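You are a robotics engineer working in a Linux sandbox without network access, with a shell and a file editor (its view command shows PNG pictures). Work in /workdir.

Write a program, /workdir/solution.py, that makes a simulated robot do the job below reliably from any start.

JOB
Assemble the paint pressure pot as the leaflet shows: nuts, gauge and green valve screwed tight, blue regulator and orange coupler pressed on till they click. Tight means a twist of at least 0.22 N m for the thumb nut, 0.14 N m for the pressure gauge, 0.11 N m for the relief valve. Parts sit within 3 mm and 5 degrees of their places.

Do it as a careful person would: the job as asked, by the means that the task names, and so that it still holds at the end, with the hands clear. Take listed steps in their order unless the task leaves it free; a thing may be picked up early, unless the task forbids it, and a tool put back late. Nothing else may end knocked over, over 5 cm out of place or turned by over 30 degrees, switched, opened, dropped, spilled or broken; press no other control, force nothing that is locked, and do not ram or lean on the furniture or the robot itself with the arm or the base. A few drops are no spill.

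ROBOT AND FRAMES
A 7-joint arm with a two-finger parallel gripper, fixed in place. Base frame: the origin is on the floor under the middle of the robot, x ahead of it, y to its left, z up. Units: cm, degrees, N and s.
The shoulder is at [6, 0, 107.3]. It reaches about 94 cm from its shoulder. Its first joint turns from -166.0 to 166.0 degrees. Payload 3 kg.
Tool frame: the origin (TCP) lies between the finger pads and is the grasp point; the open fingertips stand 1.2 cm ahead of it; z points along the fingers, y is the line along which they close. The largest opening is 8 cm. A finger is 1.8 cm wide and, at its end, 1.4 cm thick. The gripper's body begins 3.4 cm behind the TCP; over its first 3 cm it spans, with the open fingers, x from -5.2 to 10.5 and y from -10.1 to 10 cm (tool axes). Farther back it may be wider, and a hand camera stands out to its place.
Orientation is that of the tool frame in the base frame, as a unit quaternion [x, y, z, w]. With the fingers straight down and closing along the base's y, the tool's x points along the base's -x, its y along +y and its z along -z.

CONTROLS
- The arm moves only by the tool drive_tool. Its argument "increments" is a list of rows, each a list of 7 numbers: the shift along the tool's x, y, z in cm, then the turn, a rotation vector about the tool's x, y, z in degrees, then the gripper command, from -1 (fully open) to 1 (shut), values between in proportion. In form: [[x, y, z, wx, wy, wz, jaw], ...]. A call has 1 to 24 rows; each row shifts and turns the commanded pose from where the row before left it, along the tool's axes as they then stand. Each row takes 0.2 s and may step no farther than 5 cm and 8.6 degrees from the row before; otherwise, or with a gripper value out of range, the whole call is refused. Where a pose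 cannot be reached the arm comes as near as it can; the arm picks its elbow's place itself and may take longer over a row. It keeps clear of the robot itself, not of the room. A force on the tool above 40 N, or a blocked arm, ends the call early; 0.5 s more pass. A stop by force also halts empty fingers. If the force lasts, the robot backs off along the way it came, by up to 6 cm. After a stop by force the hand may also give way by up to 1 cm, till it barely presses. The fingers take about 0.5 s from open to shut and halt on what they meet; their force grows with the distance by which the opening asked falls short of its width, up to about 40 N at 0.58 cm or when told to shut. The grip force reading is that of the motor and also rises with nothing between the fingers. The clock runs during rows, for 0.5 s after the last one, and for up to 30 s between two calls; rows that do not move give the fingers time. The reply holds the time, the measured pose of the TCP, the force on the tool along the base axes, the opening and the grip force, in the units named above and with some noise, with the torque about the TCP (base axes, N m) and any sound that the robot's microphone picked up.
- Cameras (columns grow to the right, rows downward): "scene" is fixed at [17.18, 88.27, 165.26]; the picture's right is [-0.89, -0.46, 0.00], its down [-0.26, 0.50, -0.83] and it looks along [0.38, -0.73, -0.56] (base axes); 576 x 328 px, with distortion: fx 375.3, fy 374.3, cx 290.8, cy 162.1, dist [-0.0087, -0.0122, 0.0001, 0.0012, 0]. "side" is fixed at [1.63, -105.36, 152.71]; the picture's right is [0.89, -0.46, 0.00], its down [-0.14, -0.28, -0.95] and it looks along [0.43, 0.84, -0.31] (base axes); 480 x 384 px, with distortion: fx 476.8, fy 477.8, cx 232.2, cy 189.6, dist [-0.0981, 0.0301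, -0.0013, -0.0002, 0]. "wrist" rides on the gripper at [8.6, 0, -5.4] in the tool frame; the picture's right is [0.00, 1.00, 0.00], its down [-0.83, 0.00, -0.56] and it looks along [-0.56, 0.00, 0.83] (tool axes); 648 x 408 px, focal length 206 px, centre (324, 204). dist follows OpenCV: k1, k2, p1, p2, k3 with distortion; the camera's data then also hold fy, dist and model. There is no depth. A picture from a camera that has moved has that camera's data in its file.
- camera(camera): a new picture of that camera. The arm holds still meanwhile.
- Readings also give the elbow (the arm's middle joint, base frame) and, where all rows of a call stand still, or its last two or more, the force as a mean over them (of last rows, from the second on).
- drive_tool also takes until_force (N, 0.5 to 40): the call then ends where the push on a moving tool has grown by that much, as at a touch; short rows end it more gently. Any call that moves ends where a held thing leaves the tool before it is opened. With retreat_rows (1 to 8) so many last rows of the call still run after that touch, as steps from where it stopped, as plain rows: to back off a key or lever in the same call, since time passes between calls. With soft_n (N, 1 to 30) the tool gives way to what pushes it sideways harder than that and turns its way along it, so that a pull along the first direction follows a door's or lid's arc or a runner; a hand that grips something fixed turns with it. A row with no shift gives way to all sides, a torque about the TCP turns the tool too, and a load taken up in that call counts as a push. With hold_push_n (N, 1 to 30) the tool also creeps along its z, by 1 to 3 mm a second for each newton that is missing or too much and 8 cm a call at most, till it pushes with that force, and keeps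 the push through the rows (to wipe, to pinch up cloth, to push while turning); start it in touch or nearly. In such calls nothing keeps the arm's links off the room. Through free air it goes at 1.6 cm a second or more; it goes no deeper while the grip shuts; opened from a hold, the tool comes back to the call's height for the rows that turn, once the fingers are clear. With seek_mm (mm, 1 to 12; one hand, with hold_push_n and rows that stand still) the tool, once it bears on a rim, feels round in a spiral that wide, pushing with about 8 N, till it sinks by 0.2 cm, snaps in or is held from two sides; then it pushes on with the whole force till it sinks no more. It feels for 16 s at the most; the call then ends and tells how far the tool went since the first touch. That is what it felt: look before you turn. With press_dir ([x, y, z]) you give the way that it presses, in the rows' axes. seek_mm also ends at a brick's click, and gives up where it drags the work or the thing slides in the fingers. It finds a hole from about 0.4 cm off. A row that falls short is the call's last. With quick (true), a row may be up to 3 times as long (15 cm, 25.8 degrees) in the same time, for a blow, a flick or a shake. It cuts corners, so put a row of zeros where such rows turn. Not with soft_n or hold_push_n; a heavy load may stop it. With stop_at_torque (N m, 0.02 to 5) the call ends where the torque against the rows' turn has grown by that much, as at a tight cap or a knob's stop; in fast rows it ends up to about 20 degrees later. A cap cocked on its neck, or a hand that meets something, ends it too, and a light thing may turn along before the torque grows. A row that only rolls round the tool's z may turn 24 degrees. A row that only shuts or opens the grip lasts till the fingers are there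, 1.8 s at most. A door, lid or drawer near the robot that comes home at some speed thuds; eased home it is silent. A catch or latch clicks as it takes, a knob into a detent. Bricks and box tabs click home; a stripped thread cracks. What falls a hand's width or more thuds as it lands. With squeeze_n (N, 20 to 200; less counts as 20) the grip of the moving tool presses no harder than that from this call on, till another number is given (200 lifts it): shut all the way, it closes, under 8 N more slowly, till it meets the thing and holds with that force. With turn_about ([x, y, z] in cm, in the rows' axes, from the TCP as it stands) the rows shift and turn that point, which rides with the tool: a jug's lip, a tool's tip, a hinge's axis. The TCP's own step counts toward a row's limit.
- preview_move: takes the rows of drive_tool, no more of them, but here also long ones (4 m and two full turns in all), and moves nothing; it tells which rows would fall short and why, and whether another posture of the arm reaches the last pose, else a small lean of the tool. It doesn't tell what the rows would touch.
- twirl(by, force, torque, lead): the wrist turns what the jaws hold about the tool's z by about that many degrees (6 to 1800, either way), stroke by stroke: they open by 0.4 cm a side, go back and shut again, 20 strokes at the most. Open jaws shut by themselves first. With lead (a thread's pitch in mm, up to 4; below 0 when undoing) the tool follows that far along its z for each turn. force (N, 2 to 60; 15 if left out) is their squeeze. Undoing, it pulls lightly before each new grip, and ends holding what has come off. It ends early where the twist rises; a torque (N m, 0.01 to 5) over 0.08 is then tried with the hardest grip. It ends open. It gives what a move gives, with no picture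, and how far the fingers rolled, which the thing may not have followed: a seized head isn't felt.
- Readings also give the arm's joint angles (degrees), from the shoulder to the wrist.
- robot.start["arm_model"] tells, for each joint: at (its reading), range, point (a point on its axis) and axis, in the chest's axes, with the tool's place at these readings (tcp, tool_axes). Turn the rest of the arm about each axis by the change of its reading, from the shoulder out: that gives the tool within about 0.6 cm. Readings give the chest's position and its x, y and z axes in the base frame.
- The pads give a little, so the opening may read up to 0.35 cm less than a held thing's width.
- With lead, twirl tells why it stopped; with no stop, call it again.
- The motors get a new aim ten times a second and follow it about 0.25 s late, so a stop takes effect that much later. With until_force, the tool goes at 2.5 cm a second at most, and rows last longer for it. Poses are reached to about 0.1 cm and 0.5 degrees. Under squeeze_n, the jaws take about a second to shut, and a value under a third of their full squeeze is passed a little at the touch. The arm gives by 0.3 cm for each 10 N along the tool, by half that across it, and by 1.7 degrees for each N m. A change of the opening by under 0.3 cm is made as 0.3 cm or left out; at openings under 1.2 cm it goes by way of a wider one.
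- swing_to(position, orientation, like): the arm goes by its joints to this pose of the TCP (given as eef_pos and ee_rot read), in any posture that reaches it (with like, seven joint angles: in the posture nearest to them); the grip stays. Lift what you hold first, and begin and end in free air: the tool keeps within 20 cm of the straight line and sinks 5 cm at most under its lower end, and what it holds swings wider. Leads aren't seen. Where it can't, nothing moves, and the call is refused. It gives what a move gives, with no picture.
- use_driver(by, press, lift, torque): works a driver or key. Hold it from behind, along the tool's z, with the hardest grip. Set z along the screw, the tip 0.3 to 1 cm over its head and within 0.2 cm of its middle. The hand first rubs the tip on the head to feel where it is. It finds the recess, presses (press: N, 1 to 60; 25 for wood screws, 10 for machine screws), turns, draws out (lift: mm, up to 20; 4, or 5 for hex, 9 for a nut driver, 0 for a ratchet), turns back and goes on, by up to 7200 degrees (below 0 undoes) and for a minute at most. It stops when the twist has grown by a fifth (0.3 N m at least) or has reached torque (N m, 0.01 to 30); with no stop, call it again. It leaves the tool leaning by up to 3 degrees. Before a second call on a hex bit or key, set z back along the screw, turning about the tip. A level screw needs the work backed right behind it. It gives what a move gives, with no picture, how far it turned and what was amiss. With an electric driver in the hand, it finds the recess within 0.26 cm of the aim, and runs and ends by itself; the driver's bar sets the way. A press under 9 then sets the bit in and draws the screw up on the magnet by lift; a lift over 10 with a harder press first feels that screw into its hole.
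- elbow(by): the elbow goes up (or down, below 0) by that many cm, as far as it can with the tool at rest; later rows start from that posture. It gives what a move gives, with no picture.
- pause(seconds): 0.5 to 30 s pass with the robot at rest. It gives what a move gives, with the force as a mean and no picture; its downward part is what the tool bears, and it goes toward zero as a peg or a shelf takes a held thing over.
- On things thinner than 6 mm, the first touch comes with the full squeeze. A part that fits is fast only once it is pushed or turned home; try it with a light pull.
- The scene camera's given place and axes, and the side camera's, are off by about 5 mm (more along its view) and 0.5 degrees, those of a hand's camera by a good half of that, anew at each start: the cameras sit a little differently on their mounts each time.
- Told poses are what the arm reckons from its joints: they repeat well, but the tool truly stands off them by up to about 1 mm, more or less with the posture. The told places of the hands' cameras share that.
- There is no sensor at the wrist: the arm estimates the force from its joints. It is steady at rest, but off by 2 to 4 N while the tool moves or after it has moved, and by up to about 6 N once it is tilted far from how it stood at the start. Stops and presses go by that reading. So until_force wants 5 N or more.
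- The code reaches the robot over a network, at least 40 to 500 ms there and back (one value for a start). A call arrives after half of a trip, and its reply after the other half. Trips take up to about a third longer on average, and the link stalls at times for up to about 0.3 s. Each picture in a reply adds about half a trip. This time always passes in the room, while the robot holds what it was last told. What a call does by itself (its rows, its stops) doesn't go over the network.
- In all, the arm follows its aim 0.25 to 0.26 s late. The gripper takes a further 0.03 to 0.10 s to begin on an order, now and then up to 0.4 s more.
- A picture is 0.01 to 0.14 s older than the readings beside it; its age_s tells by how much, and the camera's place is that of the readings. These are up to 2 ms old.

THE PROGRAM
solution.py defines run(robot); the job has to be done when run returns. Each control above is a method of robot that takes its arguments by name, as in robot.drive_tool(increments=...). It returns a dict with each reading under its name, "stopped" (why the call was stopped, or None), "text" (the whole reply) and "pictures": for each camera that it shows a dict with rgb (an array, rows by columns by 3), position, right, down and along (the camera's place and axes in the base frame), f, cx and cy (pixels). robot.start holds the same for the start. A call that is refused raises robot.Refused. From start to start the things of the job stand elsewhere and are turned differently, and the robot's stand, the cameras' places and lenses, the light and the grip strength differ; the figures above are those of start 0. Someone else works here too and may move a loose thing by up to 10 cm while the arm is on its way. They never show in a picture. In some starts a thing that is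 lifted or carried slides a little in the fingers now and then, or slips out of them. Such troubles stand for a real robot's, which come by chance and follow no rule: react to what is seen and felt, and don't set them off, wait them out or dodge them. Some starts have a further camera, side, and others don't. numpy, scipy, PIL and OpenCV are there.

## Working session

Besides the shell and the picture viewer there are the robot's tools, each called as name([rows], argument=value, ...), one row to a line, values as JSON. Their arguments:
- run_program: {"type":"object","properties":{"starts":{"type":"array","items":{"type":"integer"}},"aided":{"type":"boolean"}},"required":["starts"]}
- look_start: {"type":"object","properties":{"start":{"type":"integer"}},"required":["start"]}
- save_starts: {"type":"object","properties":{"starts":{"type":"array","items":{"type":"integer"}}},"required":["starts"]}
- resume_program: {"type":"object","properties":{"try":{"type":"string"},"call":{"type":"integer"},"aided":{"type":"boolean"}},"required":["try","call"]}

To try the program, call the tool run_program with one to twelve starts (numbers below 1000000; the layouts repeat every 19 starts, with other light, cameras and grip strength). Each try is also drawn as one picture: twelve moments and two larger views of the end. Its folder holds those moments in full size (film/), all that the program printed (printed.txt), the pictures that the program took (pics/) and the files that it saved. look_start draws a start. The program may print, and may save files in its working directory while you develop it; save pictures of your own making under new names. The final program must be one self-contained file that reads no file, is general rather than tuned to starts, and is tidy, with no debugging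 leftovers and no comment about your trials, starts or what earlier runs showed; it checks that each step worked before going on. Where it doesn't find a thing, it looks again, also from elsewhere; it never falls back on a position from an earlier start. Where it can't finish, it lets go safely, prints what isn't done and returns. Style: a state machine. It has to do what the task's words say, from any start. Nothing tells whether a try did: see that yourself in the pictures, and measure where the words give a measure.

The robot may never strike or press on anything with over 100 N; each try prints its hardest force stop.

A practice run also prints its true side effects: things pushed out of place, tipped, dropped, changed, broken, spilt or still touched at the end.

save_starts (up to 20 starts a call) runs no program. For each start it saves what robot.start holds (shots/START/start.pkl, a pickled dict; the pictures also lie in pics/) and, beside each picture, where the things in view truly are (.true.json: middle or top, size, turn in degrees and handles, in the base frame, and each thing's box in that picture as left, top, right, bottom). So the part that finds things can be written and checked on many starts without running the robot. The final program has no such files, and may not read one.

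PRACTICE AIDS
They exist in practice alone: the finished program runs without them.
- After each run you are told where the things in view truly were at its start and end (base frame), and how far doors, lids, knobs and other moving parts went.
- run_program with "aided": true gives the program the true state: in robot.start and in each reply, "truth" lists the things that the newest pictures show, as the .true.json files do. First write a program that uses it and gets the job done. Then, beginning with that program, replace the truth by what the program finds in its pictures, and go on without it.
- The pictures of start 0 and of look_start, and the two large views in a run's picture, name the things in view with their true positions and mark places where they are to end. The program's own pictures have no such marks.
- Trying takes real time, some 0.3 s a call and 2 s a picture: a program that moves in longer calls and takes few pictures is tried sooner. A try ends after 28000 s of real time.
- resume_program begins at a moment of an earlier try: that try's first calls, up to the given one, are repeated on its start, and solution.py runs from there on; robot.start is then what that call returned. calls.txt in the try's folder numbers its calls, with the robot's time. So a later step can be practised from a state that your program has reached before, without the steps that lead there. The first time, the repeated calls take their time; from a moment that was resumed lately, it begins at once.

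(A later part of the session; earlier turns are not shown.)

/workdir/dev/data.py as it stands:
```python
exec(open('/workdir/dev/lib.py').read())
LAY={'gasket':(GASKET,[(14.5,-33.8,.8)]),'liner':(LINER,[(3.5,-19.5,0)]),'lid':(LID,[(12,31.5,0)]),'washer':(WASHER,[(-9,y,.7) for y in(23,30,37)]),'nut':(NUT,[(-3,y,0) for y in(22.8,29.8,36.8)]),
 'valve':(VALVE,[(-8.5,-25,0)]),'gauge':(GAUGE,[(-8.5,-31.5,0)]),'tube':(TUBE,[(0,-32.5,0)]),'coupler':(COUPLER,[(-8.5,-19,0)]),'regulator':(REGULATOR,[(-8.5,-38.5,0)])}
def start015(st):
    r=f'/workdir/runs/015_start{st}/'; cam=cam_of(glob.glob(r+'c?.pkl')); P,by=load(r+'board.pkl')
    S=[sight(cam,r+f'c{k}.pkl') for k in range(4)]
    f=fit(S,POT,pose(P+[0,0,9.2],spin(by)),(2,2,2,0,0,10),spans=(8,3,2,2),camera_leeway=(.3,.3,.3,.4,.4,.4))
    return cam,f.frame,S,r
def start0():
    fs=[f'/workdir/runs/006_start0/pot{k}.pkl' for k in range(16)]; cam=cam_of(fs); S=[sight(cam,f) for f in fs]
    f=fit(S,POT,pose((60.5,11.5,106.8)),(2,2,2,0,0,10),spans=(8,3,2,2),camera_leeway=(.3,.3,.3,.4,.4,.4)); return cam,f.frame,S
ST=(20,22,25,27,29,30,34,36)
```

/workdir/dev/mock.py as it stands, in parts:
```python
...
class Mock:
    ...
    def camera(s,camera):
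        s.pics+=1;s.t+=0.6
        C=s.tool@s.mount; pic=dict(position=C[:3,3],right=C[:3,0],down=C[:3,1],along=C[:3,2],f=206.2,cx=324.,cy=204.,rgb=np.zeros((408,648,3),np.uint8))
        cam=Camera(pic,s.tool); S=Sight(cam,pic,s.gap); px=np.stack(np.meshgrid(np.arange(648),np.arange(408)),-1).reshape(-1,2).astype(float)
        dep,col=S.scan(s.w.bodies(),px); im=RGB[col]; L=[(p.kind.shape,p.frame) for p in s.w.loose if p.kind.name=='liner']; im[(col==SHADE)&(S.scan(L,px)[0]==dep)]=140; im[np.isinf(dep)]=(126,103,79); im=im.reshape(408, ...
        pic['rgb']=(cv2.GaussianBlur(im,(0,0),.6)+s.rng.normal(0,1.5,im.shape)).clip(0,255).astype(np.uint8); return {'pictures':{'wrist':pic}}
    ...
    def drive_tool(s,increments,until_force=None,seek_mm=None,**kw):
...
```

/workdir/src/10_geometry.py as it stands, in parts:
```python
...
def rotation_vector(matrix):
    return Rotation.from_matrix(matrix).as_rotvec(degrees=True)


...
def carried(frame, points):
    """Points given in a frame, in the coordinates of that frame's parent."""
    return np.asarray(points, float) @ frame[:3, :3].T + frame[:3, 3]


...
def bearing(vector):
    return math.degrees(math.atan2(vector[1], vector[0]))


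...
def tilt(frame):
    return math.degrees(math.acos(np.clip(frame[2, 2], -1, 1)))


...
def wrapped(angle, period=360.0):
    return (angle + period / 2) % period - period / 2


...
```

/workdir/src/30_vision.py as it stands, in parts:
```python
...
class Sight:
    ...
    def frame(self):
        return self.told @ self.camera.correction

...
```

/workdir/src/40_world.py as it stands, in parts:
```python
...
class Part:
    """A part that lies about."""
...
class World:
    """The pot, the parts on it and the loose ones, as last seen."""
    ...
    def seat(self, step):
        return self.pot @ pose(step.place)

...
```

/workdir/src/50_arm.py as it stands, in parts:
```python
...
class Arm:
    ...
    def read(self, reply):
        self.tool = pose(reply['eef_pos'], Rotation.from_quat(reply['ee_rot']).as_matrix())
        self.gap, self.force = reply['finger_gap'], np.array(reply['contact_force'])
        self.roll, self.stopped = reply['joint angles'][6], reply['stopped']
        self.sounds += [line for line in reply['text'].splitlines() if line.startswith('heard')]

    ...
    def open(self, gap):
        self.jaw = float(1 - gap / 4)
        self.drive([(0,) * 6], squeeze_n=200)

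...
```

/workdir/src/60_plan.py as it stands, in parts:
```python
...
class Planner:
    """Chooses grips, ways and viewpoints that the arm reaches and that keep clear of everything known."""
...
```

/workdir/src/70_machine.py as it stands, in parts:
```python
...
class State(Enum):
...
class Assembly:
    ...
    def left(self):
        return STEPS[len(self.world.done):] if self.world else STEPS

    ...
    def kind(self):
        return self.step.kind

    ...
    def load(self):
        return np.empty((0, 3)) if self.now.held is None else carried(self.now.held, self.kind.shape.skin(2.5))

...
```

```bash
cd /workdir; cat src/70_machine.py
```

```text
# ---------------------------------------------------------------- the state machine

class State(Enum):
    FIND_POT = auto()
    CALIBRATE = auto()
    SURVEY = auto()
    CHOOSE = auto()
    SEARCH = auto()
    APPROACH = auto()
    GRASP = auto()
    CARRY = auto()
    REFIND_POT = auto()
    INSERT = auto()
    START_THREAD = auto()
    SCREW = auto()
    TIGHTEN = auto()
    REGRIP = auto()
    RELEASE = auto()
    PRESS = auto()
    VERIFY = auto()
    SET_DOWN = auto()
    RECOVER = auto()
    FINISH = auto()


class Progress:
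    """How far the present step of the leaflet has got."""

    MOST_TRIES = 16

    def __init__(self):
        self.tries = 0          # fresh starts and troubles
        self.misses = 0         # times that the part did not go in
        self.failed = []        # tool poses that did not work
        self.part = None        # the loose part that is to be used
        self.grip = None        # the tool's pose on it
        self.held = None        # its pose in the tool frame, while it is held
        self.goal = None        # its pose when seated
        self.last_seen = None   # where to begin a search for it
        self.turned = 0.0       # degrees screwed in
        self.fast = False       # it was felt to be tight or heard to click


class Assembly:
    """Each state is a method of the same name that returns the next state."""

    def __init__(self, robot):
        self.robot, self.arm = robot, Arm(robot)
        self.camera = Camera(robot.start['pictures']['wrist'], self.arm.tool)
        self.home = self.arm.tool
        self.world = self.plan = None
        self.now = Progress()

    def run(self):
        state = State.FIND_POT
        while state:
            try:
                state = getattr(self, state.name.lower())()
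            except (Trouble, self.robot.Refused) as trouble:
                print(f'{state.name}: {trouble}')
                self.now.tries += 1
                state = State.RECOVER if self.now.tries <= Progress.MOST_TRIES else State.FINISH

    # ------------------------------------------------------------ shared by the states

    @property
    def left(self):
        return STEPS[len(self.world.done):] if self.world else STEPS

    @property
    def step(self):
        return self.left[0]

    @property
    def kind(self):
        return self.step.kind

    def in_hand(self):
        """What is held, as a list of bodies."""
        return [] if self.now.held is None else [(self.kind.shape, self.arm.tool @ self.now.held)]

    def load(self):
        return np.empty((0, 3)) if self.now.held is None else carried(self.now.held, self.kind.shape.skin(2.5))

    def height(self):
        """How far what is held stands over its seat."""
        return (self.arm.tool @ self.now.held)[2, 3] - self.now.goal[2, 3]

    def look(self):
        sight = Sight(self.camera, self.robot.camera(camera='wrist')['pictures']['wrist'], self.arm.gap)
        self.arm.tool = sight.tool
        return sight

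    def travel(self, goal):
        self.arm.move(*self.plan.route(goal, self.load()), goal)

    def look_at(self, target, turn=0):
        """A picture of the target, or None if there is no place to take it from."""
        viewpoint = self.plan.viewpoint(target, turn, self.load())
        if viewpoint is None:
            return None
        self.travel(viewpoint)
        return self.look()

    def take_hold(self, squeeze):
        self.arm.shut(squeeze)
        if abs(self.arm.gap - self.kind.width) > 0.35:
            raise Trouble(f'the jaws closed to {self.arm.gap} cm, not on the {self.kind.name}')

    # ------------------------------------------------------------ getting to know the place

    def find_pot(self):
        arm, height = self.arm, self.home[2, 3]
        sight = Sight(self.camera, self.robot.start['pictures']['wrist'], arm.gap)
        for turn in (0, 35, 70, 35, 0, -35, -70, -35):
            found = search_pot(sight, POT, height - np.arange(14, 42, 3))
            if found.support >= 0.6:
                centre = found.frame[:3, 3]
                above = centre + polar(-3, arm.azimuth(centre), max(height - centre[2], 19))
                arm.move(*[arm.drawn_in(downward(above, arm.azimuth(centre), -12))] * 2)
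                found = search_pot(self.look(), POT, [centre[2]])
                if found.support >= 0.75:
                    self.world = World(found.frame)
                    self.plan = Planner(arm, self.world)
                    return State.CALIBRATE
            azimuth = arm.azimuth(self.home[:3, 3]) + turn
            arm.move(*[downward(arm.shoulder + polar(42, azimuth, height - arm.shoulder[2]), azimuth)] * 2)
            sight = self.look()
        print('The pot is nowhere to be seen.')
        return State.FINISH

    def calibrate(self):
        """Four views of the pot give its pose, the camera's true seat on the hand and its colour cast."""
        centre, sights = self.world.pot[:3, 3], []
        azimuth = self.arm.azimuth(centre)
        for out, up, turn, lean in ((-2, 16, 0, -15), (1, 11, -70, 0), (-3, 8, 0, 20), (1, 11, 80, 0)):
            self.travel(self.arm.drawn_in(downward(centre + polar(out, azimuth, up), azimuth + turn, lean)))
            sights.append(self.look())
        self.camera.correction = np.eye(4)
        found = fit(sights, POT, self.world.pot, (2, 2, 2, 0, 0, 10), spans=(12, 6, 3, 2, 2),
                    camera_leeway=(0.3, 0.3, 0.3, 0.4, 0.4, 0.4))
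        if found.support < 0.8:
            self.camera.correction, self.world = np.eye(4), None
            raise Trouble('the views of the pot do not agree')
        flange = carried(found.frame, [polar(radius, angle) for radius in (6.3, 7, 9) for angle in range(5, 360, 10)])
        steel = np.median(np.vstack([sight.sample(sight.project(flange)[None])[0][sight.shows(flange)] for sight in sights]), 0)
        self.camera.gains = np.clip(FLANGE_COLOUR / steel, 0.7, 1.4).astype(np.float32)
        self.world = World(found.frame)
        self.plan = Planner(self.arm, self.world)
        return State.SURVEY

    def survey(self):
        """Find the parts on both sides of the pot."""
        world = self.world
        for target in ((0, 29), (0, -29), (12, -32), (-6, -22), (-6, 22), (12, 32)):
            if sight := self.look_at(carried(world.board, (*target, 4))):
                world.update(sight)
                for kind in KINDS.values():
                    world.search(sight, kind)
            if not Counter(step.kind for step in STEPS) - Counter(part.kind for part in world.loose):
                break
        world.note_stands()
        return State.CHOOSE

    def refind_pot(self):
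        """The pot is not where it was: look for it from above."""
        world = self.world
        shape, place = world.landmark()
        top = world.pot @ place
        hang = max(self.load()[:, 2], default=1.2)
        for offset in ((0, 0), (-3, 14), (-3, -14), (-12, 0)):
            above = top[:3, 3] + world.board[:3, :3] @ (*offset, hang + 12)
            self.travel(self.arm.drawn_in(pose(above, self.arm.tool[:3, :3])))
            sight = self.look()
            found = search_pot(sight, shape, [top[2, 3]], self.in_hand())
            if found.support >= LEAST_SUPPORT and abs(found.frame[2, 3] - top[2, 3]) < 1.5:
                world.pot = shifted(found.frame, (top[2, 3] - found.frame[2, 3]) * UP) @ inverse(place)
                if world.follow_pot(sight, self.in_hand()):
                    return State.CARRY if self.in_hand() else State.REGRIP if self.now.turned else State.VERIFY
        raise Trouble('the pot is out of sight')

    # ------------------------------------------------------------ fetching a part

    def choose(self):
        now = self.now
        now.tries += 1
        if not self.left or now.tries > Progress.MOST_TRIES:
            return State.FINISH
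        parts = [part for part in self.world.loose if part.kind is self.kind]
        if not parts:
            return State.SEARCH
        now.part = min(parts, key=lambda part: apart(part.frame, self.world.pot) + 10 * part.refusals)
        now.last_seen = now.part.frame[:3, 3]
        return State.APPROACH

    def search(self):
        """Look round the part's last place, then over the pot and all of the board."""
        world, now = self.world, self.now
        last = world.pot[:3, 3] if now.last_seen is None else now.last_seen
        places = [carried(world.board, (x, y, 3)) for x, y in (
            (0, 0), (-10, 0), (-7, 17), (-7, 34), (10, 32), (24, 34), (-7, -17), (-7, -34), (10, -32), (24, -34))]
        places.sort(key=lambda place: np.linalg.norm(place - last))
        for turn, place in [(0, last), (90, last)] + [(turn, place) for turn in (0, 110) for place in places]:
            if sight := self.look_at(np.array([*place[:2], world.floor + 3]), turn):
                world.update(sight)
                world.search(sight, self.kind, anywhere=True)
                if any(part.kind is self.kind for part in world.loose):
                    return State.CHOOSE
        print(f'No {self.kind.name} is to be seen.')
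        return State.FINISH

    def approach(self):
        """Go over the part and see that it is still there."""
        now = self.now
        now.grip = self.plan.grasp(now.part, self.step, now.failed)
        if now.grip is None:
            now.part.refusals += 1
            if sight := self.look_at(now.part.frame[:3, 3] + 3 * UP, 60 * (now.tries % 3)):
                self.world.update(sight)
            raise Trouble(f'there is no room to grip the {self.kind.name}')
        self.arm.jaw = 1 - self.kind.opening / 4
        self.travel(self.arm.drawn_in(shifted(now.grip, (STAND_OFF + 5) * UP)))
        return State.GRASP if self.keeps_still(1.0) else State.CHOOSE

    def keeps_still(self, limit):
        """Look at the chosen part, and move the grip with it. False if it is gone or the grip no longer suits."""
        now, before = self.now, self.now.part.frame
        self.world.update(self.look())
        if now.part not in self.world.loose or np.abs(now.part.frame - before)[:3, 3].max() > limit:
            return False
        now.grip = now.part.frame @ inverse(before) @ now.grip
        return self.plan.crowding(shifted(now.grip, 0.1 * UP), self.kind.opening, self.world.bodies()) < np.inf

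    def grasp(self):
        arm, now, kind = self.arm, self.now, self.kind
        now.failed.append(now.grip)
        self.travel(shifted(now.grip, STAND_OFF * UP))
        earlier = now.part.sight
        if not self.keeps_still(0.8):
            return State.CHOOSE
        if now.part.sight is earlier:
            raise Trouble(f'the {kind.name} is hidden from here')
        if arm.feel(shifted(now.grip, 2.5 * UP), shifted(now.grip, 0.6 * UP)):
            raise Trouble('the fingers met something')
        if arm.feel(now.grip, step=0.15):
            arm.move(shifted(arm.tool, 0.1 * UP))
        self.take_hold(kind.squeeze)
        now.failed.pop()
        now.held = inverse(arm.tool) @ now.part.frame
        now.held[1, 3] = (inverse(now.grip) @ now.part.frame)[1, 3]     # the jaws centre what they close on
        self.world.loose.remove(now.part)
        arm.rise(lift_of(kind))
        return State.CARRY

    def carry(self):
        """Take the part over its seat, and measure both in one picture."""
        now, world = self.now, self.world
        goal = self.plan.placing(self.step, now.held, now.failed)[1]
        if goal is None:
            return State.SET_DOWN
        turn = inverse(world.seat(self.step)) @ goal
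        self.travel(shifted(goal, (self.kind.entry + HOVER) * UP) @ inverse(now.held))
        sight = self.look()
        if not self.measure_held(sight):
            raise Trouble(f'the {self.kind.name} does not sit in the hand as it should')
        if not world.follow_pot(sight, self.in_hand()):
            now.tries += 1
            return State.REFIND_POT if now.tries <= Progress.MOST_TRIES else State.FINISH
        now.goal = world.seat(self.step) @ turn
        if self.kind.thread and np.linalg.norm(self.arm.heading(now.goal @ inverse(now.held))[0]) > 12:
            return State.SET_DOWN
        return State.INSERT

    def measure_held(self, sight):
        """Fit the part in the hand, where it may have slid down or turned."""
        kind, frame = self.kind, sight.tool @ self.now.held
        about = pose(sight.tool[:3, 3], spin(bearing(sight.tool[:3, 1]) - 90))
        if kind.large:
            leeway, spans = (0.3, 0.2, 0.3, 3, 3, 4), (10, 5, 3, 2)
        else:
            leeway, spans = (0.1, 0.1, 0.3, 0.6, 0.4 if kind.stand is BLOCK else 1.5, kind.period / 9), (5, 3, 2)
        changes = [(0.0, pose())] + [(0.04, pose(slide * UP)) for slide in (-0.3, -0.6, -0.9, 0.3)]
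        changes += [(0.1, pose(axes=rotation((0, angle, 0)))) for angle in (-12, -6, -3, 3, 6, 12)]
        changes += [(0.06, pose(axes=spin(angle))) for angle in (-12, -6, 6, 12) if kind.large]
        fits = []
        for doubt, change in changes:
            found = fit([sight], kind.shape, about @ change @ inverse(about) @ frame, leeway, (), spans, about)
            fits.append(found._replace(support=found.support - doubt))
        found = best_of(fits)
        if found.support >= 0.4:
            self.now.held = inverse(sight.tool) @ found.frame
        return found.support >= 0.4

    def set_down(self):
        """Put the part on the board, to take it afresh."""
        arm, now, kind = self.arm, self.now, self.kind
        spot = now.part.frame if kind.stand is BLOCK else self.plan.free_spot(kind, now.held)
        if spot is None:
            raise Trouble(f'there is no free place for the {kind.name}')
        tool = spot @ inverse(now.held)
        self.travel(shifted(tool, lift_of(kind) * UP))
        if not arm.feel(shifted(tool, 1.0 * UP)):
            arm.feel(shifted(tool, -0.3 * UP), step=0.12)
        elif kind.stand is BLOCK:
            arm.seek()
            arm.feel(shifted(arm.tool, (tool[2, 3] - arm.tool[2, 3]) * UP))
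        self.world.loose.append(Part(kind, pose((arm.tool @ now.held)[:3, 3], spot[:3, :3]), 0.0, None))
        now.held, now.misses = None, 0
        arm.open(kind.opening)
        arm.rise(STAND_OFF)
        return State.CHOOSE

    # ------------------------------------------------------------ fitting it

    def insert(self):
        arm, now, kind = self.arm, self.now, self.kind
        if kind.keyed:
            now.goal = now.goal @ pose(axes=spin((0, 0.6, -0.6)[now.misses % 3]))
        tool = now.goal @ inverse(now.held)
        now.misses += 1
        for over in (1.1, 0.85, 0.6, 0.35):
            if arm.feel(shifted(tool, (kind.entry + over) * UP)):
                raise Trouble(f'the {kind.name} met something over its seat')
            error = inverse(now.goal) @ arm.tool @ now.held
            if over < 1 and np.linalg.norm(error[:2, 3]) + kind.keyed * STUD_CIRCLE * abs(error[1, 0]) < 0.05:
                break
        lowest = self.plan.lowest(self.step, tool)
        end = lowest - 0.25 * (lowest == kind.rest)
        slack = min(0.3, (kind.entry - kind.rest) / 2)
        if not arm.feel(shifted(tool, max(kind.entry - 0.5, end) * UP), step=0.12):
            self.sink(end)
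        if self.height() > lowest + slack:
            arm.seek()
            self.sink(end)
        if self.height() > lowest + slack + 0.15:
            now.failed.append(tool)
            raise Trouble(f'the {kind.name} stays {self.height():.1f} cm over its seat')
        return State.START_THREAD if kind.thread else State.RELEASE

    def sink(self, end):
        """Lower what is held straight down to this height over its seat, or till it bears on something."""
        for height, step in ((end + 0.6, 0.4), (end, 0.12)):
            if self.height() > height + 0.05:
                if self.arm.feel(shifted(self.arm.tool, (height - self.height()) * UP), step=step):
                    return

    def start_thread(self):
        """Turn the part about its own axis without letting go, and try it with a light pull."""
        arm, now = self.arm, self.now
        axis, start, roll = pose((arm.tool @ now.held)[:3, 3]), arm.tool, arm.roll
        angles = np.arange(0, arm.roll_range[1] - 12 - roll, 8)
        arm.follow([axis @ pose(-(0.08 + self.kind.thread.pitch * angle / 360) * UP, spin(-angle)) @ inverse(axis) @ start
                    for angle in angles], stop_at_torque=0.4)
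        turned, before = arm.roll - roll, arm.tool
        arm.feel(shifted(before, 0.6 * UP), step=0.1)
        if arm.tool[2, 3] - before[2, 3] > 0.4:
            raise Trouble('the thread did not take')
        now.turned, now.grip = turned, before
        now.goal = pose((*(before @ now.held)[:2, 3], now.goal[2, 3]))
        now.held = None
        arm.move(before)
        return State.SCREW

    def on_thread(self):
        """The upright tool pose on the part that is being screwed in, with the wrist's roll as it stands."""
        kind = self.kind
        height = kind.grip + max(kind.rest - kind.thread.pitch * self.now.turned / 360, 0)
        return downward(self.now.goal[:3, 3] + height * UP, self.arm.heading(self.arm.tool)[1])

    def screw(self):
        """Long strokes with a light grip, till about half a turn is left."""
        arm, now, thread = self.arm, self.now, self.kind.thread
        while (left := 360 * thread.turns - 130 - now.turned) > 60:
            arm.open(self.kind.opening)
            arm.turn(-min(thread.stroke, arm.roll - arm.roll_range[0] - 15))
            arm.move(self.on_thread())
            self.take_hold(20)
            roll = arm.roll
            arm.turn(min(left, arm.roll_range[1] - 12 - roll), stop_at_torque=0.35)
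            now.turned += arm.roll - roll
            if arm.stopped and arm.roll - roll < 60:
                break
        return State.TIGHTEN

    def tighten(self):
        arm, now, kind = self.arm, self.now, self.kind
        arm.open(kind.opening)
        arm.turn(-kind.thread.stroke / 2 if arm.roll > 0 else 0)
        for _ in range(5):
            arm.move(self.on_thread())
            arm.twirl(240, kind.thread)
            if arm.gap < kind.width - 0.5:
                raise Trouble(f'the {kind.name} is not between the jaws')
            if 'rose to the torque' in (arm.stopped or ''):
                now.fast = True
                return State.RELEASE
        raise Trouble(f'the {kind.name} does not come tight')

    def regrip(self):
        """After trouble with a part on its thread: see whether it is still there, and go back to it."""
        arm, now = self.arm, self.now
        sight = self.look()
        if not self.world.follow_pot(sight):
            return State.REFIND_POT
        if self.seated(sight, self.kind.rest + 0.3) is None:
            now.turned = 0
            return State.CHOOSE
        now.goal = self.world.seat(self.step)
        self.travel(shifted(self.on_thread(), STAND_OFF * UP))
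        if arm.feel(self.on_thread()):
            raise Trouble('the fingers met something')
        return State.SCREW

    def release(self):
        arm, now = self.arm, self.now
        if now.held is not None:
            now.goal = pose((*(arm.tool @ now.held)[:2, 3], now.goal[2, 3]))
            now.held = None
        now.last_seen = now.goal[:3, 3]
        arm.open(self.kind.opening)
        arm.rise(STAND_OFF + 0.5)
        return State.PRESS if self.kind.clicks else State.VERIFY

    def press(self):
        """Push on the part's top with a fingertip, harder each time, till it clicks."""
        arm, now = self.arm, self.now
        top = now.goal[:3, 3] + (self.kind.shape.height + self.kind.rest) * UP
        touch = downward(top + 1.2 * UP, arm.heading(arm.tool)[1]) @ pose((0, 0.55, 0))
        arm.shut(200)
        arm.move(shifted(touch, 1.0 * UP))
        arm.sounds.clear()
        for force, step in ((24, 0.1), (36, 0.1), (38, 0.25), (38, 0.5)):
            arm.move(shifted(touch, 0.4 * UP))
            arm.follow([shifted(touch, -2.0 * UP)], step, until_force=force)
            depth = touch[2, 3] - arm.tool[2, 3]
            arm.follow([shifted(arm.tool, 1.0 * UP)])
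            now.fast = any('snap' in sound or 'click' in sound for sound in arm.sounds)
            if now.fast or depth > 0.8:
                break
        arm.rise(2)
        arm.open(self.kind.opening)
        if not now.fast:
            raise Trouble(f'the {self.kind.name} did not click')
        return State.VERIFY

    def seated(self, sight, highest=0.3):
        """The part's pose if the picture shows it on its seat, no higher over it than given."""
        kind, seat = self.kind, self.world.seat(self.step)
        lean = 2 * kind.large
        starts = [seat @ pose(axes=spin(angle)) for angle in ((0, 24, -24) if kind.period == 72 else (0,))]
        found = best_of(fit([sight], kind.shape, start, (0.2, 0.2, 0.3, lean, lean, min(kind.period / 6, 12)),
                            self.world.assembly(), (8, 4, 2)) for start in starts)
        good = (found.support >= 0.45 and apart(found.frame, seat) < 0.3 + 0.3 * kind.keyed
                and found.frame[2, 3] - seat[2, 3] < highest and tilt(found.frame) < 2.5)
        return found.frame if good else None

    def verify(self):
        """Look at the part on its seat, if need be from a second side."""
        world, step = self.world, self.step
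        for turn in (None, 40, 150):
            sight = self.look() if turn is None else self.look_at(world.seat(step)[:3, 3] * (1, 1, 0) + (world.pot[2, 3] - 2) * UP, turn)
            if not sight:
                continue
            if not step.kind.keyed and not world.follow_pot(sight, [(step.kind.shape, world.seat(step))]):
                continue
            if self.seated(sight) is not None or (self.now.fast and turn):
                world.done.append(step)
                world.follow_pot(sight)
                self.now = Progress()
                print(f'Done: {step.title}.')
                return State.CHOOSE
        raise Trouble(f'the {step.kind.name} is not on its seat')

    # ------------------------------------------------------------ trouble, and the end

    def recover(self):
        """Get the hand into free air, and take up the step where it can be taken up."""
        arm, now = self.arm, self.now
        if self.world is None:
            arm.move(arm.drawn_in(shifted(arm.tool, (self.home[2, 3] - arm.tool[2, 3]) * UP)))
            return State.FIND_POT
        if now.held is not None and arm.gap < self.kind.width / 2:
            now.last_seen, now.held = (arm.tool @ now.held)[:3, 3], None
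        if now.held is None:
            arm.open(self.kind.opening)
            arm.rise(STAND_OFF)
            return State.REGRIP if now.turned else State.CHOOSE
        if now.goal is not None and apart(arm.tool @ now.held, now.goal) < 3:
            if arm.feel(shifted(arm.tool, max(self.kind.entry + HOVER - self.height(), 0.5) * UP)):
                now.held, now.turned = None, 90.0 * bool(self.kind.thread)      # the pot holds it fast
                return State.RECOVER
        return State.SET_DOWN if now.misses >= 4 or now.tries % 6 == 0 else State.CARRY

    def finish(self):
        """Let go of whatever is held, clear the hand and report."""
        for action in (self.put_away, self.withdraw):
            try:
                action()
            except (Trouble, self.robot.Refused) as trouble:
                print(f'FINISH: {trouble}')
        print('Not done: ' + '; '.join(step.title for step in self.left) if self.left else 'The pot is assembled.')

    def put_away(self):
        if self.now.held is not None and self.arm.gap > self.kind.width / 2:
            self.set_down()

    def withdraw(self):
        if self.left:
            self.now.held = None
            self.arm.open(self.kind.opening)
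        self.arm.rise(STAND_OFF)
        if self.world:
            self.travel(self.home)


def run(robot):
    Assembly(robot).run()
```

```bash
cd /workdir; cat dev/lib.py; sed -n 1,200p dev/mock.py; ls runs/017_start38 | head -30; head -5 runs/017_start38/calls.txt; head -60 solution.py
```

```text
import glob,pickle,sys,time,os
for _f in sorted(glob.glob('/workdir/src/[0-8]*.py')): exec(compile(open(_f).read(),_f,'exec'))
np.set_printoptions(precision=3,suppress=True,linewidth=170)
def load(f): return pickle.load(open(f,'rb'))
def cam_of(files):
    Ms=[]
    for f in files:
        d=load(f); Ms.append(Camera(d['pictures']['wrist'],pose(*d['pose'][:2])).mount)
    c=Camera(d['pictures']['wrist'],pose(*d['pose'][:2])); c.mount=pose(np.median([m[:3,3] for m in Ms],0),Rotation.from_matrix([m[:3,:3] for m in Ms]).mean().as_matrix()); return c
def sight(cam,f):
    d=load(f); s=Sight(cam,d['pictures']['wrist'],d['pose'][2]); s.truth=d.get('truth',[]); s.name=f; s.raw=d['pictures']['wrist']['rgb']; return s
def overlay(s,items,crop=None,k=3,mask=False,size=None):
    pts=np.vstack([s.project(carried(fr,sh.skin())) for sh,fr,_ in items]) if crop is None else None
    if crop is None:
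        lo=np.clip(pts.min(0)-12,0,s.size-20); hi=np.clip(pts.max(0)+12,lo+20,s.size); crop=(*lo.astype(int),*hi.astype(int))
    l,t,r,b=crop
    if size: k=size/max(r-l,b-t)
    im=cv2.resize(np.ascontiguousarray(s.raw[t:b,l:r,::-1]),None,fx=k,fy=k,interpolation=cv2.INTER_CUBIC)
    P=lambda u:tuple(int(v) for v in ((u-(l,t)+0.5)*k).round())
    for sh,fr,oth in items:
        e=s.edges(sh,fr,oth,2); u=s.project(e.points); err=np.abs(((u-e.pixels)*e.normals).sum(1))
        for a,w,x in zip(u,e.weights,err): cv2.circle(im,P(a),1,(0,255,0) if w>0.2 and x<1.3 else (255,0,255),-1)
    if mask:
        m=s.fingers.copy(); m[int(s.last_row):]=1
        for c in cv2.findContours(m,cv2.RETR_LIST,cv2.CHAIN_APPROX_SIMPLE)[0]: cv2.polylines(im,[np.array([P(p[0]) for p in c])],True,(0,255,255))
    return np.ascontiguousarray(im[::-1,::-1])
def grid(ims,cols,out,labels=None):
    H=max(i.shape[0] for i in ims); W=max(i.shape[1] for i in ims); M=np.zeros((H*((len(ims)+cols-1)//cols),W*cols,3),np.uint8)
    for n,i in enumerate(ims):
        y,x=n//cols*H,n%cols*W; M[y:y+i.shape[0],x:x+i.shape[1]]=i
        if labels: cv2.putText(M,labels[n],(x+2,y+12),0,0.42,(0,255,255))
    cv2.imwrite('/workdir/v/'+out,M)
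"""Kinematic stand-in for checking logic and planning offline: python3 dev/mock.py layout [seed]"""
exec(open('/workdir/dev/data.py').read())
import json,copy
RGB=np.array([(150,50,42),(190,100,40),(175,135,45),(60,150,80),(45,75,150),(40,40,42),(153,142,135),(205,205,205),(45,45,45),(110,108,105),(150,140,133)],np.float32)
class Mock:
    class Refused(Exception): pass
    def __init__(s,st,seed=0):
        d=load(f'/workdir/shots/{st}/start.pkl'); s.rng=np.random.default_rng(seed); s.seed=seed
        T=json.load(open(f'/workdir/shots/{st}/pics/000_wrist.true.json'))['things']+json.load(open(f'/workdir/shots/{st}/pics/000_scene.true.json'))['things']
        t=[t for t in T if 'pot lid' in t['name'] or 'liner' in t['name']][0]; B=spin(t['yaw']+90)
        c=np.array(t['centre'])-B@((12,31.5,0) if 'lid' in t['name'] else (3.5,-19.5,0))
        s.w=World(pose((*c[:2],106.8),B)); s.w.loose=[Part(KINDS[n],s.w.board@pose(p),1,None) for n,(sh,P) in LAY.items() for p in P]; s.w.note_stands()
        s.tool=pose(d['eef_pos'],Rotation.from_quat(d['ee_rot']).as_matrix()); s.mount=Camera(d['pictures']['wrist'],s.tool).mount
        s.gap=8.;s.t=0;s.calls=0;s.pics=0;s.held=None;s.turned={};s.snapped=set();s.start=d;s.arm=Arm(s);s.j7=s.arm.roll_at(s.tool);s.worst={};s.moves=2 if seed else 0;s.drops=2 if seed else 0
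        s.start=dict(d,**s.reply()); s.start['pictures']=s.camera('wrist')['pictures']
    def reply(s,stopped=None,text=''):
        s.calls+=1;s.t+=0.8
        return {'eef_pos':s.tool[:3,3].round(2).tolist(),'ee_rot':Rotation.from_matrix(s.tool[:3,:3]).as_quat().round(4).tolist(),'finger_gap':s.gap,'contact_force':[0,0,0],'moment':[0,0,0],'joint angles':[0]*6+[s.j7],'stopped':stopped,'text':text,'t':s.t}
    def camera(s,camera):
        s.pics+=1;s.t+=0.6
        C=s.tool@s.mount; pic=dict(position=C[:3,3],right=C[:3,0],down=C[:3,1],along=C[:3,2],f=206.2,cx=324.,cy=204.,rgb=np.zeros((408,648,3),np.uint8))
        cam=Camera(pic,s.tool); S=Sight(cam,pic,s.gap); px=np.stack(np.meshgrid(np.arange(648),np.arange(408)),-1).reshape(-1,2).astype(float)
        dep,col=S.scan(s.w.bodies(),px); im=RGB[col]; L=[(p.kind.shape,p.frame) for p in s.w.loose if p.kind.name=='liner']; im[(col==SHADE)&(S.scan(L,px)[0]==dep)]=140; im[np.isinf(dep)]=(126,103,79); im=im.reshape(408,648,3); im[int(S.last_row)+10:]=200
        pic['rgb']=(cv2.GaussianBlur(im,(0,0),.6)+s.rng.normal(0,1.5,im.shape)).clip(0,255).astype(np.uint8); return {'pictures':{'wrist':pic}}
    def seat_of(s,p):
        L=[st for st in STEPS if st.kind is p.kind and apart(s.w.seat(st),p.frame)<1.5]
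        return s.w.seat(L[0]) if L else None
    def bottom(s,p):
        seat=s.seat_of(p);k=p.kind
        if seat is None:
            return s.w.floor+(k.stand.height if any(apart(s.w.board@pose(q),p.frame)<0.6 for q in LAY[k.name][1]) else 0)
        if apart(seat,p.frame)>0.15 and p.frame[2,3]>seat[2,3]+k.entry-0.2: return seat[2,3]+k.entry
        return seat[2,3]+(max(k.rest-k.thread.pitch*s.turned.get(p,0)/360,0) if k.thread else 0 if p in s.snapped else k.rest)
    def let_go(s):
        p=s.held[0]; p.frame=levelled(p.frame); p.frame[2,3]=s.bottom(p); s.held=None
    def drive_tool(s,increments,until_force=None,seek_mm=None,**kw):
        assert 1<=len(increments)<=24; text=''
        if seek_mm and s.held:
            p=s.held[0];seat=s.seat_of(p);d=seat[:3,3]-p.frame[:3,3];print('   [seek]',d.round(2));d[2]=-.2;s.tool=shifted(s.tool,d);p.frame=s.tool@s.held[1];s.t+=6;return s.reply('it sank')
        for r in increments:
            sh,tu=np.linalg.norm(r[:3]),np.linalg.norm(r[3:6]); pure=not any(r[:5])
            if sh>5 or tu>(24.001 if pure else 8.6) or abs(r[6])>1: raise s.Refused(f'row {r}')
            new=s.tool@pose(r[:3],rotation(r[3:6])); s.t+=max(.2,sh/2.5 if until_force else 0)
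            if s.arm.overreach(new)>1.3: print('   [SHORT]',new[:3,3]); return s.reply('fell short')
            j7=s.j7+wrapped(s.arm.roll_at(new)-s.j7)
            if not -209<j7<119: print('   [J7]',j7); return s.reply('fell short')
            if r[6]<1:
                if s.held: s.let_go()
                s.gap=4*(1-r[6])
            elif not s.held and s.gap>0:
                s.t+=.8;s.gap=0
                for p in s.w.loose:
                    l=carried(inverse(p.frame),s.tool[:3,3])
                    if abs(np.hypot(*l[:2])-p.kind.wall)<.7 and abs(l[2]-p.kind.grip)<.8: s.held=(p,inverse(s.tool)@p.frame);s.gap=p.kind.width
            stop=None
            if s.held:
                p=s.held[0];old=p.frame;p.frame=new@s.held[1];b=s.bottom(p);seat=s.seat_of(p)
                if p.kind.thread and seat is not None and p.frame[2,3]<seat[2,3]+p.kind.rest+.1 and abs(j7-s.j7)>2 or p in s.turned:
                    if abs(j7-s.j7)>2: s.turned[p]=s.turned.get(p,0)+j7-s.j7
                    if p in s.turned and until_force and p.frame[2,3]>b+.15: stop='force'
                elif p.frame[2,3]<b-.02:
                    if until_force: stop='force'
                    elif p.frame[2,3]<b-.1: print('   [RAM]',p.kind.name,p.frame[2,3]-b)
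                    new=shifted(new,(b-p.frame[2,3])*UP);p.frame=new@s.held[1]
                if stop and p in s.turned: p.frame=old;new=s.tool
                if s.drops and sh>2 and seat is None and p.kind.name!='tube' and s.rng.random()<.02 and s.w.clearance(carried(pose((*p.frame[:2,3],s.w.floor+1)),p.kind.shape.skin()),s.w.bodies(p)).min()>.9:
                    print('   [drop]',p.kind.name);s.drops-=1;s.let_go();s.gap=0;s.tool=new;s.j7=j7;return s.reply('the held thing left the tool')
            elif s.gap==0:
                for p in s.w.loose:
                    top=p.frame[2,3]+p.kind.shape.height+1.2
                    if p.kind.clicks and apart(p.frame,new)<1 and new[2,3]<top:
                        new[2,3]=top;stop='force'
                        if p not in s.snapped and until_force>25: s.snapped.add(p);text='heard: snap';p.frame[2,3]-=.1
            elif s.moves and sh>2:
                for p in s.w.loose:
                    if p.kind.stand.height==0 and p.kind.name!='tube' and s.seat_of(p) is None and apart(p.frame,new)<6 and s.rng.random()<.03:
                        f=shifted(p.frame,polar(s.rng.uniform(5,10),s.rng.uniform(0,360)))
                        if s.w.on_board(f[:3,3],p.kind.shape.extent) and s.w.clearance(carried(shifted(f,UP),p.kind.shape.skin()),s.w.bodies(p)).min()>.95: p.frame=f;s.moves-=1;print('   [moved]',p.kind.name)
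            s.tool=new;s.j7=j7
            grip=s.held[0] if s.held else None
            c=s.w.clearance(carried(new,np.vstack([HAND_BODY,finger_points(s.gap,1),finger_points(s.gap,-1)])),s.w.bodies(grip)).min()
            if c<0.03 and s.gap>0 or sh>1 and c<0.8: print('   [NEAR]',round(c,2),new[:3,3].round(1),round(sh,1),round(s.gap,1))
            if grip and sh>1:
                c=s.w.clearance(carried(grip.frame,grip.kind.shape.skin()),s.w.bodies(grip)).min()
                if c<0.6: print('   [LOAD NEAR]',grip.kind.name,round(c,2))
            if stop: return s.reply(stop,text)
        return s.reply(None,text)
    def twirl(s,by,force,torque,lead):
        p=min(s.turned,key=lambda p:apart(p.frame,s.tool)); need=360*p.kind.thread.turns-s.turned[p]; s.turned[p]+=min(by,need); s.t+=20; p.frame[2,3]=s.bottom(p); s.gap=p.kind.width+1.6
        return s.reply('the twist at the wrist rose to the torque asked for' if need<by else None)
if __name__=='__main__':
    for st in sys.argv[1].split(','):
        T=time.time(); m=Mock(int(st),int(sys.argv[2]) if len(sys.argv)>2 else 0); print('== layout',st)
        import builtins
        _p=builtins.print
        def print(*a):
            if not str(a[0]).startswith('Done'): _p(*a)
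        run(m); print('sim',round(m.t),'calls',m.calls,'pics',m.pics,'real',round(time.time()-T),'off',[(p.kind.name,(p.frame[:3,3]-m.seat_of(p)[:3,3]).round(2)) for p in m.w.loose if m.seat_of(p) is not None and np.linalg.norm(p.frame[:3,3]-m.seat_of(p)[:3,3])>.13])
0gasket_a.pkl
0gasket_b.pkl
0gasket_look.pkl
0gasket_look2.pkl
10tube_a.pkl
10tube_b.pkl
10tube_look.pkl
10tube_look2.pkl
11coupler_a.pkl
11coupler_b.pkl
11coupler_look.pkl
11coupler_look2.pkl
12regulator_a.pkl
12regulator_b.pkl
12regulator_look.pkl
12regulator_look2.pkl
1liner_a.pkl
1liner_b.pkl
1liner_look.pkl
1liner_look2.pkl
2lid_a.pkl
2lid_b.pkl
2lid_look.pkl
2lid_look2.pkl
3washer_a.pkl
3washer_b.pkl
3washer_look.pkl
3washer_look2.pkl
4washer_a.pkl
4washer_b.pkl
1 3.7 s drive_tool
2 5.8 s drive_tool
3 5.9 s camera
4 7.3 s drive_tool
5 8.8 s drive_tool
import numpy as np, cv2, math, pickle, time
from scipy.spatial.transform import Rotation as Rot

def Rz(a): return Rot.from_euler('z', a, degrees=True).as_matrix()
def Ry(a): return Rot.from_euler('y', a, degrees=True).as_matrix()
def Rx(a): return Rot.from_euler('x', a, degrees=True).as_matrix()
DOWN = np.diag([-1.0, 1.0, -1.0])
def down(yaw, pitch=0): return Rz(yaw) @ Ry(-pitch) @ DOWN
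CAM_P = np.array([8.6, 0, -5.4]); CAM_A = np.array([-0.5627, 0, 0.8266])

class Arm:
    def __init__(s, robot):
        s.r = robot; s.jaw = -1.0; s.log=[]; s.take(robot.start)
    def take(s, rep):
        s.rep = rep
        s.p = np.array(rep['eef_pos'], float); s.R = Rot.from_quat(rep['ee_rot']).as_matrix()
        s.f = np.array(rep['contact_force']); s.gap = rep['finger_gap']
        return rep
    def rows(s, p, R, step=4.5, turn=8.0, jaw=None, p0=None, R0=None):
        p0 = s.p if p0 is None else p0; R0 = s.R if R0 is None else R0
        jaw = s.jaw if jaw is None else jaw
        rv = Rot.from_matrix(R0.T @ R).as_rotvec(degrees=True)
        n = max(1, math.ceil(np.linalg.norm(p - p0) / step), math.ceil(np.linalg.norm(rv) / turn))
        out = []; Rk = R0
        for k in range(n):
            out.append([*map(float, Rk.T @ (p - p0) / n), *map(float, rv / n), float(jaw)])
            Rk = Rk @ Rot.from_rotvec(rv / n, degrees=True).as_matrix()
        return out
    def drive(s, rows, **kw):
        for i in range(0, len(rows), 24):
            rep = s.take(s.r.drive_tool(increments=rows[i:i + 24], **kw))
            if rep['stopped']: break
        return rep
    def move(s, p, R=None, step=4.5, jaw=None, **kw):
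        if jaw is not None: s.jaw = jaw
        R = s.R if R is None else R
        rep = s.drive(s.rows(np.array(p, float), R, step), **kw)
        e = s.p - p
        print('move', np.round(p,2), 'err', e.round(2), round(np.degrees(Rot.from_matrix(R.T@s.R).magnitude()),2), 'F', s.f, 'M', rep['moment'], 'gap', s.gap, rep['grip_force'], 't', rep['t'], rep['stopped'] or '', list(rep.get('pictures') or []), rep.get('sound',''))
        return rep
    def grip(s, gap, **kw):
        s.jaw = float(np.clip(1 - gap / 4, -1, 1))
        rep = s.drive([[0,0,0,0,0,0,s.jaw]], **kw)
        print('grip', gap, '->', s.gap, rep['grip_force'], s.p, s.f, rep['t'], rep['stopped'] or '')
        return rep
    def shot(s, name, cam='wrist'):
        rep = s.r.camera(camera=cam); rep["pose"]=(s.p,s.R,s.gap)
        pickle.dump(rep, open(f'{name}.pkl', 'wb'))
        cv2.imwrite(f'{name}.png', rep['pictures'][cam]['rgb'][..., ::-1])
        return rep['pictures'][cam]
    def view(s, target, R, dist):
        return np.array(target, float) - R @ (CAM_P + CAM_A * dist)
    def tr(s, name):
        L=[t for t in s.rep.get('truth',[]) if name in t['name']]
        for t in L: print('   TRUE', t['name'], t['centre'], 'yaw', t['yaw'], 'tilt', t['tilt'], t['foot_top_z'])
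        return L
    def fine(s, p, R=None, tol=0.04, n=5):
        R = s.R if R is None else R
        for i in range(n):
            s.drive(s.rows(np.array(p,float), R, 1.5))
```

```bash
cd /workdir; df -h . | tail -1; du -sh runs; ls runs/017_start38/pics | head -5; ls runs/017_start38 | grep -v pkl; python3 - <<'E'
import pickle
d=pickle.load(open('/workdir/runs/017_start38/3washer_a.pkl','rb'))
print(d.keys()); print(d['text'][:600]); print(d['truth'][0])
E
cat > dev/trace.py <<'E'


# ---------------------------------------------------------------- development tracing (not part of the final program)
import base64, copy, pickle, time, traceback
RESUME = None
_log = open('log.txt', 'w', buffering=1)
np.set_printoptions(precision=2, suppress=True, linewidth=200)
_print = print
def print(*a):
    _print(*a, file=_log)
    if not str(a[0]).startswith('Done'): _print(_spy.n, round(_spy.t), *a)
def note(*a): _print('      ', *a, file=_log)
def brief(frame): return f'{frame[:3, 3]} yaw {bearing(frame[:3, 0]):.1f} tilt {tilt(frame):.1f}'

class Spy:
    def __init__(s, robot):
        s.r, s.Refused, s.start, s.n, s.t, s.shots, s.truth = robot, robot.Refused, robot.start, 0, 0, [], robot.start.get('truth', [])
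    def __getattr__(s, name):
        def call(**kw):
            rep = getattr(s.r, name)(**kw); s.n += 1; s.t = rep.get('t', s.t)
            rows = np.array(kw.pop('increments', [[0] * 7]))
            if name == 'camera':
                s.truth = rep.get('truth', []); note(f'#{s.n} picture')
            else:
                note(f'#{s.n} t{s.t:.0f} {name[:5]} n{len(rows)} d{rows[:, :3].sum(0)} r{rows[:, 3:6].sum(0).round()} j{rows[-1, 6]:.2f}', *[f'{k}={v}' for k, v in kw.items() if k != 'press_dir'],
                     '->', rep['eef_pos'], 'F', rep['contact_force'], 'M', rep['moment'], 'gap', rep['finger_gap'], 'J7', rep['joint angles'][6], rep['stopped'] or '', *[l for l in rep['text'].splitlines() if l.startswith('heard')])
            return rep
        return call

NAMES = dict(lid='pot lid', gasket='lid gasket', liner='pot liner', regulator='air regulator', gauge='pressure gauge', valve='relief valve', coupler='hose coupler', tube='pickup tube', nut='thumb nut', washer='brass washer')
def against(kind, frame):
    c = carried(frame, kind.shape.middle)
    T = [t for t in _spy.truth if NAMES[kind.name] in t['name']]
    if not T: return ''
    t = min(T, key=lambda t: np.linalg.norm(c - t['centre']))
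    return f"| minus true {c - t['centre']} yaw {wrapped(bearing(frame[:3, 0]) - 90 - t['yaw'], kind.period or 360) if kind.period else 0:.1f} true tilt {t['tilt']}"

class Traced(Assembly):
    def look(s):
        sight = super().look()
        sight.number = _spy.n
        _spy.shots.append(dict(n=_spy.n, state=s.at, truth=_spy.truth, gap=s.arm.gap, snap=s.snapshot()))
        return sight
    def snapshot(s):
        w = s.world
        return dict(mount=s.camera.mount, correction=s.camera.correction, gains=s.camera.gains, home=s.home, jaw=s.arm.jaw, n=_spy.n,
                    start={k: _spy.start[k] for k in ('arm_model', 'chest position')},
                    pot=w and w.pot, board=w and w.board, done=w and len(w.done), held=s.now.held, goal=s.now.goal,
                    furniture=w and [(b.middle - b.half, b.middle + b.half, f) for b, f in w.furniture], loose=w and [(p.kind.name, p.frame, p.support) for p in w.loose])
    def measure_held(s, sight):
        before = s.now.held; ok = super().measure_held(sight)
        note('held', ok, 'change', (sight.tool @ s.now.held)[:3, 3] - (sight.tool @ before)[:3, 3], rotation_vector(before[:3, :3].T @ s.now.held[:3, :3]), brief(sight.tool @ s.now.held), against(s.kind, sight.tool @ s.now.held))
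        return ok
    def keeps_still(s, limit):
        ok = super().keeps_still(limit)
        note('part', ok, brief(s.now.part.frame), f'support {s.now.part.support:.2f}', against(s.kind, s.now.part.frame))
        return ok
    def seated(s, sight, *a):
        f = super().seated(sight, *a)
        note('seated', None if f is None else f[:3, 3] - s.world.seat(s.step)[:3, 3], 'seat', against(s.kind, s.world.seat(s.step)))
        return f

def _traced(name):
    def state(s):
        s.at = name
        if name == 'choose' and not s.now.tries:
            _points[_spy.n] = s.snapshot(); pickle.dump(_points, open('points.pkl', 'wb')); pickle.dump(_spy.shots, open('shots.pkl', 'wb'))
        _print(f'== {name} {s.left[0].title if s.left else ""} (after #{_spy.n}, t {_spy.t:.0f}, cpu {time.process_time():.0f})', file=_log)
        return getattr(Assembly, name)(s)
    return state
for _state in State: setattr(Traced, _state.name.lower(), _traced(_state.name.lower()))
_fit = fit
def fit(sights, shape, frame, *a, **kw):
    found = _fit(sights, shape, frame, *a, **kw)
    caller = traceback.extract_stack(limit=4)
    if {f.name for f in caller} & {'follow_pot', 'seated', 'calibrate'}:
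        note('fit', [k for k, v in globals().items() if v is shape][0], brief(found.frame), 'moved', found.frame[:3, 3] - frame[:3, 3], f'support {found.support:.2f} count {found.count}')
    return found
_points = {}

def run(robot):
    global _spy
    _spy = Spy(robot)
    if RESUME:
        d = pickle.loads(base64.b64decode(RESUME)); _spy.n = d['n']
        _spy.start = dict(_spy.drive_tool(increments=[[0] * 6 + [d['jaw']]]), **d['start']); _spy.start['pictures'] = _spy.camera(camera='wrist')['pictures']
    job = Traced(_spy)
    if RESUME:
        job.camera.mount, job.camera.correction, job.camera.gains, job.home, job.arm.jaw = d['mount'], d['correction'], d['gains'], d['home'], d['jaw']
        w = job.world = World(d['pot']); job.plan = Planner(job.arm, w); w.board = d['board']; w.done = STEPS[:d['done']]
        w.furniture = [(Box(a, b), f) for a, b, f in d['furniture']]; w.loose = [Part(KINDS[n], f, su, None) for n, f, su in d['loose']]
        job.find_pot = lambda: State.CHOOSE
    try:
        job.run()
    except Exception:
        print(traceback.format_exc()[-900:])
    pickle.dump(_spy.shots, open('shots.pkl', 'wb'))
    _print('calls', _spy.n, 't', round(_spy.t), 'cpu', round(time.process_time()))
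E
cat > dev/build.py <<'E'
"""build.py [final | dev | resume RUN CALL]"""
import sys,glob,pickle,base64
src=''.join(open(f).read() for f in sorted(glob.glob('/workdir/src/[0-8]*.py')))
if sys.argv[1]!='final':
    t=open('/workdir/dev/trace.py').read()
    if sys.argv[1]=='resume':
        P=pickle.load(open(f'/workdir/runs/{sys.argv[2]}/points.pkl','rb')); print({k:v['done'] for k,v in P.items()})
        t=t.replace('RESUME = None','RESUME = %r'%base64.b64encode(pickle.dumps(P[int(sys.argv[3])])))
    src+=t
else: src=src.rstrip()+'\n'
open('/workdir/solution.py','w').write(src); compile(src,'s','exec'); print(len(src.splitlines()),'lines')
E
python3 dev/build.py dev
```

```text
/dev/vda        252G  2.4G   79G   3% /
962M	runs
000_scene.json
000_scene.png
000_side.json
000_side.png
000_wrist.json
calls.txt
film
film.png
pics
printed.txt
solution.py
dict_keys(['stopped', 'text', 'taken', 'truth', 'pictures', 'pose'])
taken
{'name': 'lid gasket', 'centre': [75.2, -22.3, 98.7], 'size': [15.1, 15.1, 0.6], 'yaw': -92.0, 'tilt': 0, 'foot_top_z': [98.4, 99.0]}
1597 lines
```

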